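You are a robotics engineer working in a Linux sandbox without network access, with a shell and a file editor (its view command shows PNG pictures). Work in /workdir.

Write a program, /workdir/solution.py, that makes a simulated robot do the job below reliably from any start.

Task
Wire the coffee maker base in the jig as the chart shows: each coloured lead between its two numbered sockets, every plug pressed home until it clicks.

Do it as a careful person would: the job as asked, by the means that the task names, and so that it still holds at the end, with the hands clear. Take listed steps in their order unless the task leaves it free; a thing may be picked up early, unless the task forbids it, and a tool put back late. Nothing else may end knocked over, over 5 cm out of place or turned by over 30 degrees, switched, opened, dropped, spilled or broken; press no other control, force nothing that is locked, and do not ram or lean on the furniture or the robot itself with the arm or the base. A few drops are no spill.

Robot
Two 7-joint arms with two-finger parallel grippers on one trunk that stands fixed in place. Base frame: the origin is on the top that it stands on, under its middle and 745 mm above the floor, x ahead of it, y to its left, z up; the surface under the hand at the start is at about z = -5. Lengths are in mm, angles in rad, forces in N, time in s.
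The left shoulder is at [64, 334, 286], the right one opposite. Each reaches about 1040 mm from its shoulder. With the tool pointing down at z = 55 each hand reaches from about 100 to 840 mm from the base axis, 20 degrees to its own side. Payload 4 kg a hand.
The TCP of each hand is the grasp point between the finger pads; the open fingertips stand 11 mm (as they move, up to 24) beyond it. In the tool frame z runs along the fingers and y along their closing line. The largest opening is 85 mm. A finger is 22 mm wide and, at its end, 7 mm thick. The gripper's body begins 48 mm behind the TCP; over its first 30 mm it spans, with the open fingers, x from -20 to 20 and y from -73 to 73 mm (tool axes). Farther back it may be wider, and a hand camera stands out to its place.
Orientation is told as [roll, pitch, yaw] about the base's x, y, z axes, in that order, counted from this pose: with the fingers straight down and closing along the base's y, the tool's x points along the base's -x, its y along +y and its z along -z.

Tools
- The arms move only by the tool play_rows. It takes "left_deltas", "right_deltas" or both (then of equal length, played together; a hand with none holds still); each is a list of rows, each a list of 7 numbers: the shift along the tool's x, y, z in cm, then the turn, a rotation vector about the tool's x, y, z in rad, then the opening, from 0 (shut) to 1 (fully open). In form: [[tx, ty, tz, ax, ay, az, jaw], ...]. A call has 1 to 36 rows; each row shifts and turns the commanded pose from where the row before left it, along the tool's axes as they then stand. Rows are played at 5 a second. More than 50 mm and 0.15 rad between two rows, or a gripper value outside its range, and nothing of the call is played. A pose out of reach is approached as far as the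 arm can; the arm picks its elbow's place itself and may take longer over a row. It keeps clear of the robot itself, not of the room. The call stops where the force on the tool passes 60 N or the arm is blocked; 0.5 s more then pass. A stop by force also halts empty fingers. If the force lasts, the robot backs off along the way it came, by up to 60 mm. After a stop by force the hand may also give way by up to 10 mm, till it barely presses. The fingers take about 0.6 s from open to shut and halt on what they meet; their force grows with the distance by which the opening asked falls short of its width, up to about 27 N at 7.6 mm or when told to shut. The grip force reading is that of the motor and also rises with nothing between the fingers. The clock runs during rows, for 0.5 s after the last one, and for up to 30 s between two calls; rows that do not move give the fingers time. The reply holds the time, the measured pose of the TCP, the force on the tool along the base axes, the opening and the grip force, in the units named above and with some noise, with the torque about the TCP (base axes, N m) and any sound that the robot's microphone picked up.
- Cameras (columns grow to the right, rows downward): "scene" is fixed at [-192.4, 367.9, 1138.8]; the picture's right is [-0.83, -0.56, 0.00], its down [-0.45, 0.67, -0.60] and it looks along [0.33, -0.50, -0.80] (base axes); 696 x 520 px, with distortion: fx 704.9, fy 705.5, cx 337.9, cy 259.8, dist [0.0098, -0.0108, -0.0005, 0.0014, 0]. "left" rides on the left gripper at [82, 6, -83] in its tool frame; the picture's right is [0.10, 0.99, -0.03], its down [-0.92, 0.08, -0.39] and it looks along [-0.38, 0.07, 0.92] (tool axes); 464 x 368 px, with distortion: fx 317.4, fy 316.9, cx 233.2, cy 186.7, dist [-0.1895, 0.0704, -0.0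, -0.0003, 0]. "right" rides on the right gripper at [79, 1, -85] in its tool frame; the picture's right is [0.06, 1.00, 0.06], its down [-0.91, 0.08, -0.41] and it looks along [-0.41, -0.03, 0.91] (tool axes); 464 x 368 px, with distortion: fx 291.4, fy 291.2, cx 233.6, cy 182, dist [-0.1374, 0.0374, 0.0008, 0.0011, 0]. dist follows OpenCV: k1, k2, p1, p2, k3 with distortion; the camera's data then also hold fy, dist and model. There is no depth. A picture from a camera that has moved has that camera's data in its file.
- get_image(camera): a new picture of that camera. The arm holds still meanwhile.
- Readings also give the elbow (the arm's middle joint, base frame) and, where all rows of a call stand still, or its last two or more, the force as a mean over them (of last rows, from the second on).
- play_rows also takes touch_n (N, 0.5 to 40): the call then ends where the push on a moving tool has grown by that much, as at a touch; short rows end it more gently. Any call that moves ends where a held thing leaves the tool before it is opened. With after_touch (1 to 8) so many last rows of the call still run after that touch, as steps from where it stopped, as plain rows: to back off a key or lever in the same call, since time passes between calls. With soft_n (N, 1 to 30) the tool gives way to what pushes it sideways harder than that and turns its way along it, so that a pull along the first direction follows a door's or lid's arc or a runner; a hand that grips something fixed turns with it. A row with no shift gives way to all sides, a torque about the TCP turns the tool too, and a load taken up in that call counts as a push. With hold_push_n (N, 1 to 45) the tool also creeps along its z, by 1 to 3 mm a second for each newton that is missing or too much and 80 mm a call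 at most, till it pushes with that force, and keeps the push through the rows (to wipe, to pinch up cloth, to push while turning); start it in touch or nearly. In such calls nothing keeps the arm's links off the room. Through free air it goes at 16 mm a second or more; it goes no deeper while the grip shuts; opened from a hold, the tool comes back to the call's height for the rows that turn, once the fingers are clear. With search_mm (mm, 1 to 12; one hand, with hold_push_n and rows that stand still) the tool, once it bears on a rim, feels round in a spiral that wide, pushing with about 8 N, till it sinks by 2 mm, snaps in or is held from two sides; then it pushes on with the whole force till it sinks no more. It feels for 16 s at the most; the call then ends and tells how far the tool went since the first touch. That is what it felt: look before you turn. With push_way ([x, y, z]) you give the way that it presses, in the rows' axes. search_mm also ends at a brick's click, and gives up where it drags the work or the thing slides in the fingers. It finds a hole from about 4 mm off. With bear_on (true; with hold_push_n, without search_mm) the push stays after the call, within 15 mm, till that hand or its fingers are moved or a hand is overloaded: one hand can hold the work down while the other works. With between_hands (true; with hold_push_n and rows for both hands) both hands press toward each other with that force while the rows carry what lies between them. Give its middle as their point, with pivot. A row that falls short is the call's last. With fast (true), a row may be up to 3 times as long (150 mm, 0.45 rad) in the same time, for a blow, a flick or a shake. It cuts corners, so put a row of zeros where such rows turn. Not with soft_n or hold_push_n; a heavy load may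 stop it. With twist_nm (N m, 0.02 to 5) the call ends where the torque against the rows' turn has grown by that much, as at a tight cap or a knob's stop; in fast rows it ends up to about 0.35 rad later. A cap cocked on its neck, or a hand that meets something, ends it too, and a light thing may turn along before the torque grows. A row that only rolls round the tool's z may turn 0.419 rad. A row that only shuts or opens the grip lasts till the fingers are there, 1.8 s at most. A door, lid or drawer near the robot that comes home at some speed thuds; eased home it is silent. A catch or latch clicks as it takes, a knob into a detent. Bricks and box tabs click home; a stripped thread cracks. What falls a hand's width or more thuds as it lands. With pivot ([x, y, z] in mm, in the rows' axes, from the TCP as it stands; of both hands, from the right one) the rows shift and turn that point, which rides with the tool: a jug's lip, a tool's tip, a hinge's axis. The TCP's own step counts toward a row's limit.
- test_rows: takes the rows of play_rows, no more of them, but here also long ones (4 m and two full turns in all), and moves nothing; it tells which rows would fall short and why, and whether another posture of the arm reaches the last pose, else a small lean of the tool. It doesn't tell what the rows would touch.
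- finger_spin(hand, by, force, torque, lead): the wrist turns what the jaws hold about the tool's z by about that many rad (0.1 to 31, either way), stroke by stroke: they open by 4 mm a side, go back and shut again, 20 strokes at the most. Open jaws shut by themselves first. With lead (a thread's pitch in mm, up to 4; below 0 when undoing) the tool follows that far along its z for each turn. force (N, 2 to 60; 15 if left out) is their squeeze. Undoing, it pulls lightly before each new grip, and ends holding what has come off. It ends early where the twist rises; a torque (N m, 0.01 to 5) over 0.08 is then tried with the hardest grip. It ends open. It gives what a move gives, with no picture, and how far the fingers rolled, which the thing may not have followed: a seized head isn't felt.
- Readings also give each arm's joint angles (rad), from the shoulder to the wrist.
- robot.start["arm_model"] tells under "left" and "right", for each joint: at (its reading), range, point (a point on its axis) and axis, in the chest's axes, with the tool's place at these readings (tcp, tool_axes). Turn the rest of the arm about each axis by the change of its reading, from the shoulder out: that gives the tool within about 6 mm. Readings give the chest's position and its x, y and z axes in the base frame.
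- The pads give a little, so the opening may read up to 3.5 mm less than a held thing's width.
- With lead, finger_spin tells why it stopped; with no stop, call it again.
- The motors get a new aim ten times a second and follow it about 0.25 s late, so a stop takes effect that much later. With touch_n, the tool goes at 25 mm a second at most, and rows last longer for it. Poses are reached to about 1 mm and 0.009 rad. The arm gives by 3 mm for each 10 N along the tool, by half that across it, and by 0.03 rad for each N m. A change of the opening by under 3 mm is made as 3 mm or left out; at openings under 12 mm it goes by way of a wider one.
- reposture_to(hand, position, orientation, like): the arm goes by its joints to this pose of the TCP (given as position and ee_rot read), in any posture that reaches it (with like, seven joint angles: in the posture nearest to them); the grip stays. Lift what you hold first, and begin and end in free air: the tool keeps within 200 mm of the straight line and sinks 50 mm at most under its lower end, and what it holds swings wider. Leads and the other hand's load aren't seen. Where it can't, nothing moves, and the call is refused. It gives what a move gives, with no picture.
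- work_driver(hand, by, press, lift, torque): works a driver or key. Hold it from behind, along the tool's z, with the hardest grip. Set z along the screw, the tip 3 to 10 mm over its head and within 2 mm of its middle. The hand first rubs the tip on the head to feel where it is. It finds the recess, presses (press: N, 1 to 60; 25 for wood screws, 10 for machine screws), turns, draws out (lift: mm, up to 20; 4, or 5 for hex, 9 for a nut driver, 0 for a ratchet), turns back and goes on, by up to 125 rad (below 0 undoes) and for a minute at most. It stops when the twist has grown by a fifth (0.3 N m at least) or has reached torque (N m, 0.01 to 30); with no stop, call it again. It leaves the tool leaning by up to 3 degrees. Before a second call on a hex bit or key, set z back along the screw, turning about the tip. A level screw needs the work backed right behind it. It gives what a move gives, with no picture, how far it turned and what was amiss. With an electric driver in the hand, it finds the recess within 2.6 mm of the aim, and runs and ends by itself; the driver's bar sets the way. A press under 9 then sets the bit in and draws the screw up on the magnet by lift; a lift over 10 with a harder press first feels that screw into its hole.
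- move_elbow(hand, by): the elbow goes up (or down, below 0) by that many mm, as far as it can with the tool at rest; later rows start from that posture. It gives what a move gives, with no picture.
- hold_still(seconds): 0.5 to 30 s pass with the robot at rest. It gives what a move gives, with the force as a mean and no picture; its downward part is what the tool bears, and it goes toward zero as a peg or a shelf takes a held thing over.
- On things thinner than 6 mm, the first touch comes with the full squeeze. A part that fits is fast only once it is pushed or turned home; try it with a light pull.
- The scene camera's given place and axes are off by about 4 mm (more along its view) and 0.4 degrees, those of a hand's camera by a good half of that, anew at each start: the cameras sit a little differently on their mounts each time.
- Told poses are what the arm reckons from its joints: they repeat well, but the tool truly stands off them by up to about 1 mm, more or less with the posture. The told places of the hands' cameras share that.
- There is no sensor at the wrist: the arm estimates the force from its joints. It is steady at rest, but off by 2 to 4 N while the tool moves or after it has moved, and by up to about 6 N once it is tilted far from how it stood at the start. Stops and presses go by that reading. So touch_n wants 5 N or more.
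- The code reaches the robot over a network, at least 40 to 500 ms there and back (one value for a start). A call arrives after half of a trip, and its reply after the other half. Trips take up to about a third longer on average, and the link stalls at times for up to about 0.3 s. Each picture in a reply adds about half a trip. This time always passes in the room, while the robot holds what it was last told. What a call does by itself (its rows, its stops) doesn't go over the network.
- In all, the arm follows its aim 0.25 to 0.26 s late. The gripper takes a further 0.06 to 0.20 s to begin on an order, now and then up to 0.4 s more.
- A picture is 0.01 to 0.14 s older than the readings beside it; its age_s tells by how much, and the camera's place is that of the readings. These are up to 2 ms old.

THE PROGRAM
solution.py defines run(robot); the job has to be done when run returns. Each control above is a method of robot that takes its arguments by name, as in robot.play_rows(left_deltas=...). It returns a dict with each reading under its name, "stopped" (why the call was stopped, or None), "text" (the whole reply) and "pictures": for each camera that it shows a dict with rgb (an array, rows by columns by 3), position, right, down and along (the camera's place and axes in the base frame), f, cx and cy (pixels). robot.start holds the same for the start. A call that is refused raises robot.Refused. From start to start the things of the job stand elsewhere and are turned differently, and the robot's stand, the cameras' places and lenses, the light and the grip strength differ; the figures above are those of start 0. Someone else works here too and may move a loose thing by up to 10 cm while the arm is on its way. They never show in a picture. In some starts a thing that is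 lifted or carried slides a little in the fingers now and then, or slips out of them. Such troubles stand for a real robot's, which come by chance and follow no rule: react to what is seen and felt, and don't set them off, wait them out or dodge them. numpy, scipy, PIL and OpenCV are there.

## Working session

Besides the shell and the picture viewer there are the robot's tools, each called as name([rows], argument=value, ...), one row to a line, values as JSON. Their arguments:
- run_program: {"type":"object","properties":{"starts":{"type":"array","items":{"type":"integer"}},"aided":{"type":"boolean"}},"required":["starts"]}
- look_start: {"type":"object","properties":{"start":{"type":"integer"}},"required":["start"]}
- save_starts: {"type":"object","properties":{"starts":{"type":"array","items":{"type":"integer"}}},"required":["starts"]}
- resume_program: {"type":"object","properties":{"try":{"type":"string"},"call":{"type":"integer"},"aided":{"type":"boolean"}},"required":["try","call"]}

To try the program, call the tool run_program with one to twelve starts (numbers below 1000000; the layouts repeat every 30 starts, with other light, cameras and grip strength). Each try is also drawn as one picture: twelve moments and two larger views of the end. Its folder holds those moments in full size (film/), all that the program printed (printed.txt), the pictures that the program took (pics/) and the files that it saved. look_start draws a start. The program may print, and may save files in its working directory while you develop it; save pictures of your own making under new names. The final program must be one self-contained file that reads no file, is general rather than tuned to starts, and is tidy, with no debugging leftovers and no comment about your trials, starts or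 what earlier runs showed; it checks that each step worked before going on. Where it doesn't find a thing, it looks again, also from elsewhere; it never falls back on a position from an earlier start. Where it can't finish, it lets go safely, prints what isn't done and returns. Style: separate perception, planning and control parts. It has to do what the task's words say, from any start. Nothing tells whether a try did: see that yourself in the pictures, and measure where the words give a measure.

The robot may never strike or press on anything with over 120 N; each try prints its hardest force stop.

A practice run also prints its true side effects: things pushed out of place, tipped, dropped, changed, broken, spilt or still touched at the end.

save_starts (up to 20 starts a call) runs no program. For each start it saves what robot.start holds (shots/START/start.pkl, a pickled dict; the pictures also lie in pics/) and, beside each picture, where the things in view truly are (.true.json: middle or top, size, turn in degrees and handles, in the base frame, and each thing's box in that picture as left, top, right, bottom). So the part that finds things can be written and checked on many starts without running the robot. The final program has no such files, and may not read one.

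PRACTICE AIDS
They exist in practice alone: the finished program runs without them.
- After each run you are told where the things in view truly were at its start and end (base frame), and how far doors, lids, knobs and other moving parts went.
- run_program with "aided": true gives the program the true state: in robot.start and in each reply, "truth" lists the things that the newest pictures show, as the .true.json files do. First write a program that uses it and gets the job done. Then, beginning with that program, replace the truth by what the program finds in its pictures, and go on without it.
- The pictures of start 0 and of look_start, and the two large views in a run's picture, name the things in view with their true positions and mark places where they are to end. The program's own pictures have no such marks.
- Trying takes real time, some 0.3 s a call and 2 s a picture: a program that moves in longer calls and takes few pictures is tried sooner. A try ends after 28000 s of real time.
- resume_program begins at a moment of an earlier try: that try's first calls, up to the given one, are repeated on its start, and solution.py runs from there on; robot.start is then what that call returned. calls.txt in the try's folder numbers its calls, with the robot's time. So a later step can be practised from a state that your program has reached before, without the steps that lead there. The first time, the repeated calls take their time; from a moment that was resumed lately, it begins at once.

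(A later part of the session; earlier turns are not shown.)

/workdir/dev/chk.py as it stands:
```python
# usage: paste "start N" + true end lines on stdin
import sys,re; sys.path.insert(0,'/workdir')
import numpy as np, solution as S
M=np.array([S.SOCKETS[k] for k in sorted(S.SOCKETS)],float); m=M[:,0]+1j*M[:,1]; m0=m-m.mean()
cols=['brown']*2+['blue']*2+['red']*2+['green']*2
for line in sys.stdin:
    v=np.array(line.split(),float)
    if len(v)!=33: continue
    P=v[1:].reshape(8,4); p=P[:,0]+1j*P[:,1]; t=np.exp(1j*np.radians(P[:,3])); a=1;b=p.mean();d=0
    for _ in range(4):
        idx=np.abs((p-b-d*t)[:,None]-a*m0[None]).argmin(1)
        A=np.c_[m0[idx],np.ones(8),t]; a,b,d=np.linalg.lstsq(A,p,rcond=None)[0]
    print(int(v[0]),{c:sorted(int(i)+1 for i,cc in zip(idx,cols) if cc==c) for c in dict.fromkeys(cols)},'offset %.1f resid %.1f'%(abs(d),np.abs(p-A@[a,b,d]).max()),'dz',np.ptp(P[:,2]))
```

run_program(starts=[342,343,344,345,346,347,348,349,350,351,352,354])

```text
start 342: the program ran to its end; ended at 708 s after 351 calls; force stops 0; side effects: none; picture: runs/035_start342/film.png
truly, at the start (base frame, mm): brown lead middle [189.0, 108.0, 3.0]; brown plug middle [164.0, 47.0, 13.0], turned -177.0 degrees; brown plug middle [197.0, 15.0, 2.0], turned -86.0 degrees; blue lead middle [283.0, 134.0, 0.0]; blue plug middle [265.0, 52.0, 13.0], turned -177.0 degrees; blue plug middle [311.0, 54.0, 13.0], turned -177.0 degrees; red lead middle [208.0, -390.0, 0.0]; red plug middle [182.0, -311.0, 13.0], turned 3.0 degrees; red plug middle [227.0, -308.0, 13.0], turned 3.0 degrees; green lead middle [309.0, -385.0, 0.0]; green plug middle [282.0, -306.0, 13.0], turned 3.0 degrees; green plug middle [328.0, -303.0, 13.0], turned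 3.0 degrees; wiring chart middle [543.0, -198.0, 122.0], turned -87.0 degrees; crate middle [282.0, -686.0, 27.0], turned 14.0 degrees; crate middle [625.0, -599.0, 27.0], turned -90.0 degrees
truly, at the end (base frame, mm): brown lead middle [152.0, -31.0, 15.0]; brown plug middle [189.0, -113.0, 43.0], turned -119.0 degrees; brown plug middle [194.0, -46.0, 43.0], turned -150.0 degrees; blue lead middle [312.0, -78.0, 38.0]; blue plug middle [243.0, -43.0, 43.0], turned 165.0 degrees; blue plug middle [287.0, -206.0, 43.0], turned 165.0 degrees; red lead middle [177.0, -256.0, 26.0]; red plug middle [192.0, -160.0, 43.0], turned -30.0 degrees; red plug middle [221.0, -217.0, 43.0], turned 15.0 degrees; green lead middle [298.0, -162.0, 41.0]; green plug middle [259.0, -136.0, 43.0], turned 30.0 degrees; green plug middle [291.0, -47.0, 43.0], turned 45.0 degrees; crate middle [282.0, -686.0, 27.0], turned 14.0 degrees; crate middle [612.0, 380.0, 53.0], turned -86.0 degrees
All leads are wired.

start 343: the program ran to its end; ended at 588 s after 284 calls; force stops 0; side effects: none; picture: runs/035_start343/film.png
truly, at the start (base frame, mm): brown lead middle [274.0, 46.0, 5.0]; brown plug middle [256.0, -37.0, 17.0], turned -176.0 degrees; brown plug middle [303.0, -34.0, 17.0], turned -176.0 degrees; blue lead middle [378.0, 52.0, 5.0]; blue plug middle [360.0, -30.0, 17.0], turned -176.0 degrees; blue plug middle [408.0, -27.0, 17.0], turned -176.0 degrees; red lead middle [307.0, -474.0, 5.0]; red plug middle [279.0, -395.0, 17.0], turned 4.0 degrees; red plug middle [326.0, -392.0, 17.0], turned 4.0 degrees; green lead middle [412.0, -468.0, 5.0]; green plug middle [383.0, -388.0, 17.0], turned 4.0 degrees; green plug middle [430.0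, -385.0, 17.0], turned 4.0 degrees; wiring chart middle [638.0, -124.0, 123.0], turned -83.0 degrees; crate middle [467.0, -739.0, 27.0], turned -8.0 degrees; crate middle [762.0, -655.0, 27.0], turned -84.0 degrees
truly, at the end (base frame, mm): brown lead middle [220.0, -126.0, 23.0]; brown plug middle [284.0, -197.0, 49.0], turned -120.0 degrees; brown plug middle [287.0, -127.0, 49.0], turned -135.0 degrees; blue lead middle [407.0, -159.0, 43.0]; blue plug middle [339.0, -123.0, 49.0], turned 165.0 degrees; blue plug middle [387.0, -291.0, 49.0], turned 165.0 degrees; red lead middle [273.0, -342.0, 32.0]; red plug middle [288.0, -245.0, 49.0], turned -30.0 degrees; red plug middle [318.0, -304.0, 49.0], turned 15.0 degrees; green lead middle [394.0, -244.0, 47.0]; green plug middle [356.0, -219.0, 49.0], turned 29.0 degrees; green plug middle [388.0, -127.0, 49.0], turned 45.0 degrees; crate middle [331.0, 332.0, 27.0], turned 4.0 degrees; crate middle [685.0, 316.0, 56.0], turned -93.0 degrees; crate middle [467.0, -739.0, 27.0], turned -8.0 degrees
All leads are wired.

start 344: the program ran to its end; ended at 599 s after 277 calls; force stops 0; side effects: none; picture: runs/035_start344/film.png
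truly, at the start (base frame, mm): brown lead middle [250.0, 29.0, 1.0]; brown plug middle [224.0, -50.0, 12.0], turned 176.0 degrees; brown plug middle [266.0, -53.0, 12.0], turned 176.0 degrees; blue lead middle [342.0, 23.0, 1.0]; blue plug middle [316.0, -56.0, 12.0], turned 176.0 degrees; blue plug middle [358.0, -59.0, 12.0], turned 176.0 degrees; red lead middle [217.0, -489.0, 1.0]; red plug middle [202.0, -407.0, 12.0], turned -4.0 degrees; red plug middle [244.0, -410.0, 12.0], turned -4.0 degrees; green lead middle [310.0, -495.0, 1.0]; green plug middle [294.0, -413.0, 12.0], turned -4.0 degrees; green plug middle [336.0, -415.0, 12.0], turned -4.0 degrees; wiring chart middle [514.0, -219.0, 132.0], turned -99.0 degrees; crate middle [708.0, 266.0, 50.0], turned -94.0 degrees; crate middle [270.0, -764.0, 26.0], turned -29.0 degrees
truly, at the end (base frame, mm): brown lead middle [177.0, -137.0, 17.0]; brown plug middle [229.0, -214.0, 40.0], turned -120.0 degrees; brown plug middle [241.0, -152.0, 40.0], turned -150.0 degrees; blue lead middle [349.0, -188.0, 31.0]; blue plug middle [286.0, -154.0, 40.0], turned 165.0 degrees; blue plug middle [310.0, -308.0, 40.0], turned 150.0 degrees; red lead middle [182.0, -333.0, 19.0]; red plug middle [227.0, -255.0, 40.0], turned -60.0 degrees; red plug middle [246.0, -311.0, 40.0], turned -15.0 degrees; green lead middle [331.0, -273.0, 38.0]; green plug middle [291.0, -241.0, 40.0], turned 30.0 degrees; green plug middle [329.0, -163.0, 40.0], turned 45.0 degrees; crate middle [425.0, 323.0, 26.0], turned -3.0 degrees; crate middle [270.0, -764.0, 26.0], turned -29.0 degrees; crate middle [708.0, 266.0, 50.0], turned -94.0 degrees
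All leads are wired.

start 345: the program ran to its end; ended at 629 s after 283 calls; force stops 0; side effects: none; picture: runs/035_start345/film.png
truly, at the start (base frame, mm): brown lead middle [190.0, 119.0, 2.0]; brown plug middle [168.0, 38.0, 14.0], turned -180.0 degrees; brown plug middle [214.0, 38.0, 14.0], turned -180.0 degrees; blue lead middle [291.0, 120.0, 2.0]; blue plug middle [269.0, 39.0, 14.0], turned -180.0 degrees; blue plug middle [315.0, 39.0, 14.0], turned -180.0 degrees; red lead middle [194.0, -401.0, 2.0]; red plug middle [170.0, -320.0, 14.0], turned 0.0 degrees; red plug middle [216.0, -320.0, 14.0], turned 0.0 degrees; green lead middle [295.0, -400.0, 2.0]; green plug middle [271.0, -320.0, 14.0], turned 0.0 degrees; green plug middle [317.0, -319.0, 14.0], turned 0.0 degrees; wiring chart middle [512.0, -28.0, 116.0], turned -89.0 degrees; crate middle [313.0, -655.0, 25.0], turned 53.0 degrees; crate middle [631.0, -643.0, 25.0], turned -91.0 degrees
truly, at the end (base frame, mm): brown lead middle [143.0, -34.0, 28.0]; brown plug middle [186.0, -123.0, 45.0], turned -135.0 degrees; brown plug middle [196.0, -55.0, 45.0], turned -180.0 degrees; blue lead middle [309.0, -93.0, 40.0]; blue plug middle [243.0, -55.0, 45.0], turned 165.0 degrees; blue plug middle [280.0, -220.0, 45.0], turned 165.0 degrees; red lead middle [170.0, -267.0, 28.0]; red plug middle [188.0, -170.0, 45.0], turned -30.0 degrees; red plug middle [214.0, -228.0, 45.0], turned 15.0 degrees; green lead middle [293.0, -176.0, 43.0]; green plug middle [255.0, -149.0, 45.0], turned 30.0 degrees; green plug middle [291.0, -61.0, 45.0], turned 45.0 degrees; crate middle [313.0, -655.0, 25.0], turned 53.0 degrees; crate middle [615.0, 369.0, 55.0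], turned -89.0 degrees; crate middle [323.0, 424.0, 25.0], turned -9.0 degrees
All leads are wired.

start 346: the program ran to its end; ended at 510 s after 274 calls; force stops 0; side effects: none; picture: runs/035_start346/film.png
truly, at the start (base frame, mm): brown lead middle [241.0, 108.0, 5.0]; brown plug middle [222.0, 26.0, 16.0], turned -179.0 degrees; brown plug middle [264.0, 27.0, 16.0], turned -179.0 degrees; blue lead middle [333.0, 110.0, 5.0]; blue plug middle [315.0, 29.0, 16.0], turned -179.0 degrees; blue plug middle [357.0, 30.0, 16.0], turned -179.0 degrees; red lead middle [254.0, -411.0, 5.0]; red plug middle [231.0, -331.0, 16.0], turned 1.0 degrees; red plug middle [273.0, -330.0, 16.0], turned 2.0 degrees; green lead middle [347.0, -409.0, 5.0]; green plug middle [324.0, -329.0, 16.0], turned 1.0 degrees; green plug middle [366.0, -328.0, 16.0], turned 2.0 degrees; crate middle [326.0, -666.0, 34.0], turned 26.0 degrees; crate middle [664.0, -670.0, 96.0], turned -95.0 degrees; wiring chart middle [620.0, -139.0, 133.0], turned -90.0 degrees
truly, at the end (base frame, mm): brown lead middle [186.0, -60.0, 20.0]; brown plug middle [242.0, -136.0, 44.0], turned -120.0 degrees; brown plug middle [248.0, -74.0, 44.0], turned -150.0 degrees; blue lead middle [361.0, -101.0, 34.0]; blue plug middle [293.0, -72.0, 44.0], turned 165.0 degrees; blue plug middle [331.0, -223.0, 44.0], turned 150.0 degrees; red lead middle [196.0, -252.0, 22.0]; red plug middle [243.0, -177.0, 44.0], turned -60.0 degrees; red plug middle [266.0, -231.0, 44.0], turned -31.0 degrees; green lead middle [349.0, -184.0, 41.0]; green plug middle [305.0, -158.0, 44.0], turned 30.0 degrees; green plug middle [337.0, -77.0, 44.0], turned 59.0 degrees; crate middle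 [326.0, -666.0, 34.0], turned 26.0 degrees
All leads are wired.

start 347: the program ran to its end; ended at 612 s after 324 calls; force stops 0; side effects: none; picture: runs/035_start347/film.png
truly, at the start (base frame, mm): brown lead middle [234.0, 113.0, 4.0]; brown plug middle [222.0, 30.0, 15.0], turned -173.0 degrees; brown plug middle [266.0, 35.0, 15.0], turned -173.0 degrees; blue lead middle [343.0, 93.0, 24.0]; blue plug middle [319.0, 42.0, 15.0], turned -173.0 degrees; blue plug middle [368.0, 11.0, 4.0], turned -38.0 degrees; red lead middle [295.0, -403.0, 4.0]; red plug middle [264.0, -325.0, 15.0], turned 7.0 degrees; red plug middle [308.0, -320.0, 15.0], turned 7.0 degrees; green lead middle [393.0, -392.0, 4.0]; green plug middle [361.0, -314.0, 15.0], turned 7.0 degrees; green plug middle [405.0, -309.0, 15.0], turned 7.0 degrees; wiring chart middle [661.0, -142.0, 137.0], turned -71.0 degrees; crate middle [439.0, -626.0, 28.0], turned 5.0 degrees; crate middle [756.0, -561.0, 28.0], turned -81.0 degrees
truly, at the end (base frame, mm): brown lead middle [190.0, -62.0, 24.0]; brown plug middle [257.0, -129.0, 45.0], turned -120.0 degrees; brown plug middle [257.0, -63.0, 45.0], turned -135.0 degrees; blue lead middle [356.0, -79.0, 39.0]; blue plug middle [305.0, -57.0, 45.0], turned 165.0 degrees; blue plug middle [358.0, -212.0, 46.0], turned 165.0 degrees; red lead middle [223.0, -255.0, 27.0]; red plug middle [262.0, -173.0, 45.0], turned -45.0 degrees; red plug middle [291.0, -227.0, 45.0], turned -30.0 degrees; green lead middle [369.0, -168.0, 43.0]; green plug middle [326.0, -147.0, 45.0], turned 30.0 degrees; green plug middle [352.0, -57.0, 45.0], turned 60.0 degrees; crate middle [305.0, 415.0, 28.0], turned 3.0 degrees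; crate middle [652.0, 368.0, 53.0], turned -84.0 degrees; crate middle [439.0, -626.0, 28.0], turned 5.0 degrees
All leads are wired.

start 348: the program ran to its end; ended at 575 s after 309 calls; force stops 0; side effects: none; picture: runs/035_start348/film.png
truly, at the start (base frame, mm): brown lead middle [225.0, -22.0, 3.0]; brown plug middle [197.0, -101.0, 16.0], turned 177.0 degrees; brown plug middle [244.0, -104.0, 16.0], turned 177.0 degrees; blue lead middle [347.0, -45.0, 3.0]; blue plug middle [300.0, -107.0, 16.0], turned 177.0 degrees; blue plug middle [345.0, -130.0, 16.0], turned 132.0 degrees; red lead middle [195.0, -542.0, 3.0]; red plug middle [176.0, -459.0, 16.0], turned -3.0 degrees; red plug middle [223.0, -462.0, 16.0], turned -3.0 degrees; green lead middle [299.0, -548.0, 3.0]; green plug middle [280.0, -465.0, 16.0], turned -3.0 degrees; green plug middle [327.0, -468.0, 16.0], turned -3.0 degrees; crate middle [320.0, -792.0, 31.0], turned 6.0 degrees; wiring chart middle [554.0, -262.0, 136.0], turned -81.0 degrees; crate middle [601.0, -794.0, 31.0], turned -81.0 degrees
truly, at the end (base frame, mm): brown lead middle [154.0, -185.0, 21.0]; brown plug middle [205.0, -264.0, 47.0], turned -120.0 degrees; brown plug middle [217.0, -194.0, 47.0], turned -150.0 degrees; blue lead middle [330.0, -241.0, 42.0]; blue plug middle [269.0, -197.0, 47.0], turned 150.0 degrees; blue plug middle [295.0, -369.0, 47.0], turned 165.0 degrees; red lead middle [207.0, -415.0, 33.0]; red plug middle [206.0, -312.0, 47.0], turned 0.0 degrees; red plug middle [228.0, -373.0, 47.0], turned 30.0 degrees; green lead middle [308.0, -322.0, 44.0]; green plug middle [274.0, -294.0, 47.0], turned 29.0 degrees; green plug middle [317.0, -206.0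, 47.0], turned 45.0 degrees; crate middle [354.0, 266.0, 31.0], turned -12.0 degrees; crate middle [320.0, -792.0, 31.0], turned 6.0 degrees; crate middle [664.0, 224.0, 52.0], turned -95.0 degrees
All leads are wired.

start 349: the program ran to its end; ended at 647 s after 323 calls; force stops 0; side effects: none; picture: runs/035_start349/film.png
truly, at the start (base frame, mm): brown lead middle [284.0, 89.0, 3.0]; brown plug middle [255.0, 10.0, 15.0], turned 175.0 degrees; brown plug middle [301.0, 6.0, 15.0], turned 176.0 degrees; blue lead middle [385.0, 81.0, 3.0]; blue plug middle [356.0, 2.0, 15.0], turned 175.0 degrees; blue plug middle [402.0, -2.0, 15.0], turned 176.0 degrees; red lead middle [272.0, -363.0, 11.0]; red plug middle [227.0, -347.0, 15.0], turned -5.0 degrees; red plug middle [274.0, -318.0, 3.0], turned -92.0 degrees; green lead middle [345.0, -438.0, 3.0]; green plug middle [328.0, -355.0, 15.0], turned -5.0 degrees; green plug middle [374.0, -359.0, 15.0], turned -4.0 degrees; wiring chart middle [596.0, -263.0, 116.0], turned -105.0 degrees; crate middle [310.0, -709.0, 29.0], turned 10.0 degrees; crate middle [636.0, -691.0, 29.0], turned -94.0 degrees
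truly, at the end (base frame, mm): brown lead middle [209.0, -74.0, 20.0]; brown plug middle [259.0, -153.0, 46.0], turned -120.0 degrees; brown plug middle [273.0, -85.0, 46.0], turned -150.0 degrees; blue lead middle [386.0, -130.0, 39.0]; blue plug middle [323.0, -89.0, 46.0], turned 150.0 degrees; blue plug middle [345.0, -258.0, 46.0], turned 150.0 degrees; red lead middle [271.0, -274.0, 39.0]; red plug middle [256.0, -199.0, 46.0], turned -45.0 degrees; red plug middle [273.0, -257.0, 46.0], turned -75.0 degrees; green lead middle [361.0, -213.0, 44.0]; green plug middle [325.0, -184.0, 46.0], turned 15.0 degrees; green plug middle [369.0, -99.0, 46.0], turned 45.0 degrees; crate middle [310.0, -709.0, 29.0], turned 10.0 degrees; crate middle [443.0, 392.0, 29.0], turned -4.0 degrees; crate middle [732.0, 319.0, 52.0], turned -101.0 degrees
All leads are wired.

start 350: the program ran to its end; ended at 547 s after 313 calls; force stops 0; side effects: none; picture: runs/035_start350/film.png
truly, at the start (base frame, mm): brown lead middle [236.0, 95.0, 9.0]; brown plug middle [211.0, 14.0, 21.0], turned 178.0 degrees; brown plug middle [257.0, 13.0, 21.0], turned 178.0 degrees; blue lead middle [338.0, 92.0, 9.0]; blue plug middle [313.0, 11.0, 21.0], turned 178.0 degrees; blue plug middle [360.0, 10.0, 21.0], turned 178.0 degrees; red lead middle [222.0, -426.0, 9.0]; red plug middle [201.0, -344.0, 21.0], turned -2.0 degrees; red plug middle [248.0, -345.0, 21.0], turned -2.0 degrees; green lead middle [367.0, -389.0, 5.0]; green plug middle [303.0, -347.0, 21.0], turned -2.0 degrees; green plug middle [357.0, -314.0, 11.0], turned 106.0 degrees; wiring chart middle [596.0, -141.0, 142.0], turned -74.0 degrees; crate middle [313.0, -680.0, 35.0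], turned 6.0 degrees; crate middle [645.0, -652.0, 35.0], turned -99.0 degrees
truly, at the end (base frame, mm): brown lead middle [171.0, -69.0, 26.0]; brown plug middle [223.0, -148.0, 52.0], turned -120.0 degrees; brown plug middle [234.0, -79.0, 52.0], turned -150.0 degrees; blue lead middle [347.0, -117.0, 47.0]; blue plug middle [285.0, -81.0, 52.0], turned 150.0 degrees; blue plug middle [315.0, -249.0, 52.0], turned 165.0 degrees; red lead middle [174.0, -272.0, 33.0]; red plug middle [222.0, -193.0, 52.0], turned -60.0 degrees; red plug middle [245.0, -255.0, 52.0], turned -30.0 degrees; green lead middle [327.0, -200.0, 50.0]; green plug middle [292.0, -176.0, 52.0], turned 15.0 degrees; green plug middle [333.0, -88.0, 52.0], turned 60.0 degrees; crate middle [313.0, -680.0, 35.0], turned 6.0 degrees; crate middle [378.0, 384.0, 35.0], turned -4.0 degrees; crate middle [671.0, 307.0, 55.0], turned -90.0 degrees
All leads are wired.

start 351: the program ran to its end; ended at 470 s after 274 calls; force stops 0; side effects: none; picture: runs/035_start351/film.png
truly, at the start (base frame, mm): brown lead middle [224.0, 112.0, 7.0]; brown plug middle [202.0, 31.0, 19.0], turned -180.0 degrees; brown plug middle [248.0, 31.0, 19.0], turned -180.0 degrees; blue lead middle [324.0, 112.0, 7.0]; blue plug middle [302.0, 31.0, 19.0], turned -180.0 degrees; blue plug middle [347.0, 31.0, 19.0], turned -180.0 degrees; red lead middle [226.0, -408.0, 7.0]; red plug middle [203.0, -327.0, 19.0], turned 0.0 degrees; red plug middle [249.0, -327.0, 19.0], turned 0.0 degrees; green lead middle [326.0, -408.0, 7.0]; green plug middle [303.0, -327.0, 19.0], turned 0.0 degrees; green plug middle [348.0, -327.0, 19.0], turned 0.0 degrees; wiring chart middle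 [631.0, -94.0, 131.0], turned -99.0 degrees; crate middle [349.0, -655.0, 32.0], turned 10.0 degrees; crate middle [650.0, -624.0, 32.0], turned -79.0 degrees
truly, at the end (base frame, mm): brown lead middle [165.0, -54.0, 24.0]; brown plug middle [219.0, -131.0, 49.0], turned -120.0 degrees; brown plug middle [228.0, -64.0, 49.0], turned -150.0 degrees; blue lead middle [338.0, -95.0, 44.0]; blue plug middle [276.0, -64.0, 49.0], turned 165.0 degrees; blue plug middle [312.0, -226.0, 49.0], turned 165.0 degrees; red lead middle [167.0, -246.0, 28.0]; red plug middle [220.0, -175.0, 49.0], turned -60.0 degrees; red plug middle [242.0, -233.0, 49.0], turned -45.0 degrees; green lead middle [326.0, -184.0, 47.0]; green plug middle [287.0, -156.0, 49.0], turned 29.0 degrees; green plug middle [323.0, -70.0, 50.0], turned 45.0 degrees; crate middle [634.0, 368.0, 93.0], turned -94.0 degrees; crate middle [349.0, -655.0, 32.0], turned 10.0 degrees; crate middle [317.0, 433.0, 32.0], turned 3.0 degrees
All leads are wired.

start 352: the program ran to its end; ended at 559 s after 289 calls; force stops 0; side effects: none; picture: runs/035_start352/film.png
truly, at the start (base frame, mm): brown lead middle [204.0, -35.0, 1.0]; brown plug middle [175.0, -114.0, 13.0], turned 175.0 degrees; brown plug middle [220.0, -118.0, 13.0], turned 175.0 degrees; blue lead middle [303.0, -43.0, 1.0]; blue plug middle [274.0, -122.0, 13.0], turned 175.0 degrees; blue plug middle [319.0, -125.0, 13.0], turned 176.0 degrees; red lead middle [162.0, -553.0, 1.0]; red plug middle [146.0, -471.0, 13.0], turned -5.0 degrees; red plug middle [192.0, -475.0, 13.0], turned -4.0 degrees; green lead middle [262.0, -561.0, 1.0]; green plug middle [246.0, -479.0, 13.0], turned -5.0 degrees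; green plug middle [291.0, -483.0, 13.0], turned -4.0 degrees; wiring chart middle [503.0, -365.0, 116.0], turned -73.0 degrees; crate middle [549.0, -763.0, 91.0], turned -88.0 degrees; crate middle [647.0, 131.0, 95.0], turned -95.0 degrees; crate middle [358.0, 263.0, 24.0], turned -6.0 degrees
truly, at the end (base frame, mm): brown lead middle [128.0, -198.0, 18.0]; brown plug middle [178.0, -277.0, 43.0], turned -120.0 degrees; brown plug middle [192.0, -211.0, 43.0], turned -150.0 degrees; blue lead middle [301.0, -252.0, 37.0]; blue plug middle [241.0, -215.0, 43.0], turned 150.0 degrees; blue plug middle [263.0, -380.0, 43.0], turned 165.0 degrees; red lead middle [177.0, -425.0, 29.0]; red plug middle [179.0, -323.0, 43.0], turned -2.0 degrees; red plug middle [198.0, -382.0, 43.0], turned 30.0 degrees; green lead middle [290.0, -334.0, 41.0]; green plug middle [245.0, -307.0, 43.0], turned 44.0 degrees; green plug middle [287.0, -224.0, 43.0], turned 45.0 degrees; crate middle [358.0, 263.0, 24.0], turned -6.0 degrees; crate middle [647.0, 131.0, 95.0], turned -95.0 degrees; crate middle [213.0, -856.0, 24.0], turned -9.0 degrees; crate middle [549.0, -763.0, 91.0], turned -88.0 degrees
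All leads are wired.

start 354: the program ran to its end; ended at 599 s after 329 calls; force stops 0; side effects: none; picture: runs/035_start354/film.png
truly, at the start (base frame, mm): brown lead middle [266.0, 45.0, 8.0]; brown plug middle [238.0, -34.0, 19.0], turned 175.0 degrees; brown plug middle [280.0, -37.0, 19.0], turned 175.0 degrees; blue lead middle [370.0, 17.0, 10.0]; blue plug middle [331.0, -42.0, 19.0], turned 175.0 degrees; blue plug middle [390.0, -77.0, 10.0], turned -87.0 degrees; red lead middle [222.0, -472.0, 8.0]; red plug middle [207.0, -390.0, 19.0], turned -5.0 degrees; red plug middle [250.0, -394.0, 19.0], turned -5.0 degrees; green lead middle [315.0, -480.0, 8.0]; green plug middle [300.0, -398.0, 19.0], turned -5.0 degrees; green plug middle [343.0, -402.0, 19.0], turned -5.0 degrees; wiring chart middle [560.0, -219.0, 123.0], turned -100.0 degrees; crate middle [631.0, -740.0, 32.0], turned -85.0 degrees; crate middle [276.0, -731.0, 32.0], turned -27.0 degrees
truly, at the end (base frame, mm): brown lead middle [189.0, -120.0, 24.0]; brown plug middle [239.0, -197.0, 48.0], turned -120.0 degrees; brown plug middle [253.0, -135.0, 48.0], turned -150.0 degrees; blue lead middle [356.0, -172.0, 37.0]; blue plug middle [298.0, -139.0, 48.0], turned 165.0 degrees; blue plug middle [319.0, -294.0, 48.0], turned 152.0 degrees; red lead middle [185.0, -313.0, 28.0]; red plug middle [236.0, -239.0, 48.0], turned -60.0 degrees; red plug middle [254.0, -295.0, 48.0], turned -30.0 degrees; green lead middle [341.0, -258.0, 45.0]; green plug middle [301.0, -226.0, 48.0], turned 29.0 degrees; green plug middle [342.0, -149.0, 48.0], turned 44.0 degrees; crate middle [276.0, -731.0, 32.0], turned -27.0 degrees; crate middle [362.0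, 323.0, 32.0], turned -1.0 degrees; crate middle [706.0, 228.0, 62.0], turned -96.0 degrees
All leads are wired.
```

```bash
cd /workdir && OMP_NUM_THREADS=1 python3 dev/chk.py <<'E'
342 189 -113 43 -119 194 -46 43 -150 243 -43 43 165 287 -206 43 165 192 -160 43 -30 221 -217 43 15 259 -136 43 30 291 -47 43 45
343 284 -197 49 -120 287 -127 49 -135 339 -123 49 165 387 -291 49 165 288 -245 49 -30 318 -304 49 15 356 -219 49 29 388 -127 49 45
344 229 -214 40 -120 241 -152 40 -150 286 -154 40 165 310 -308 40 150 227 -255 40 -60 246 -311 40 -15 291 -241 40 30 329 -163 40 45
345 186 -123 45 -135 196 -55 45 -180 243 -55 45 165 280 -220 45 165 188 -170 45 -30 214 -228 45 15 255 -149 45 30 291 -61 45 45
346 242 -136 44 -120 248 -74 44 -150 293 -72 44 165 331 -223 44 150 243 -177 44 -60 266 -231 44 -31 305 -158 44 30 337 -77 44 59
347 257 -129 45 -120 257 -63 45 -135 305 -57 45 165 358 -212 46 165 262 -173 45 -45 291 -227 45 -30 326 -147 45 30 352 -57 45 60
348 205 -264 47 -120 217 -194 47 -150 269 -197 47 150 295 -369 47 165 206 -312 47 0 228 -373 47 30 274 -294 47 29 317 -206 47 45
349 259 -153 46 -120 273 -85 46 -150 323 -89 46 150 345 -258 46 150 256 -199 46 -45 273 -257 46 -75 325 -184 46 15 369 -99 46 45
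350 223 -148 52 -120 234 -79 52 -150 285 -81 52 150 315 -249 52 165 222 -193 52 -60 245 -255 52 -30 292 -176 52 15 333 -88 52 60
351 219 -131 49 -120 228 -64 49 -150 276 -64 49 165 312 -226 49 165 220 -175 49 -60 242 -233 49 -45 287 -156 49 29 323 -70 50 45
352 178 -277 43 -120 192 -211 43 -150 241 -215 43 150 263 -380 43 165 179 -323 43 -2 198 -382 43 30 245 -307 43 44 287 -224 43 45
354 239 -197 48 -120 253 -135 48 -150 298 -139 48 165 319 -294 48 152 236 -239 48 -60 254 -295 48 -30 301 -226 48 29 342 -149 48 44
E
```

```text
342 {'brown': [1, 3], 'blue': [2, 6], 'red': [4, 5], 'green': [7, 8]} offset 4.0 resid 0.7 dz 0.0
343 {'brown': [1, 3], 'blue': [2, 6], 'red': [4, 5], 'green': [7, 8]} offset 4.2 resid 0.5 dz 0.0
344 {'brown': [1, 3], 'blue': [2, 6], 'red': [4, 5], 'green': [7, 8]} offset 3.7 resid 0.4 dz 0.0
345 {'brown': [1, 3], 'blue': [2, 6], 'red': [4, 5], 'green': [7, 8]} offset 4.0 resid 0.5 dz 0.0
346 {'brown': [1, 3], 'blue': [2, 6], 'red': [4, 5], 'green': [7, 8]} offset 3.7 resid 0.3 dz 0.0
347 {'brown': [1, 3], 'blue': [2, 6], 'red': [4, 5], 'green': [7, 8]} offset 4.0 resid 0.5 dz 1.0
348 {'brown': [1, 3], 'blue': [2, 6], 'red': [4, 5], 'green': [7, 8]} offset 4.1 resid 0.4 dz 0.0
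349 {'brown': [1, 3], 'blue': [2, 6], 'red': [4, 5], 'green': [7, 8]} offset 3.9 resid 0.5 dz 0.0
350 {'brown': [1, 3], 'blue': [2, 6], 'red': [4, 5], 'green': [7, 8]} offset 4.2 resid 0.6 dz 0.0
351 {'brown': [1, 3], 'blue': [2, 6], 'red': [4, 5], 'green': [7, 8]} offset 4.0 resid 0.5 dz 1.0
352 {'brown': [1, 3], 'blue': [2, 6], 'red': [4, 5], 'green': [7, 8]} offset 3.8 resid 0.6 dz 0.0
354 {'brown': [1, 3], 'blue': [2, 6], 'red': [4, 5], 'green': [7, 8]} offset 3.9 resid 0.6 dz 0.0
```

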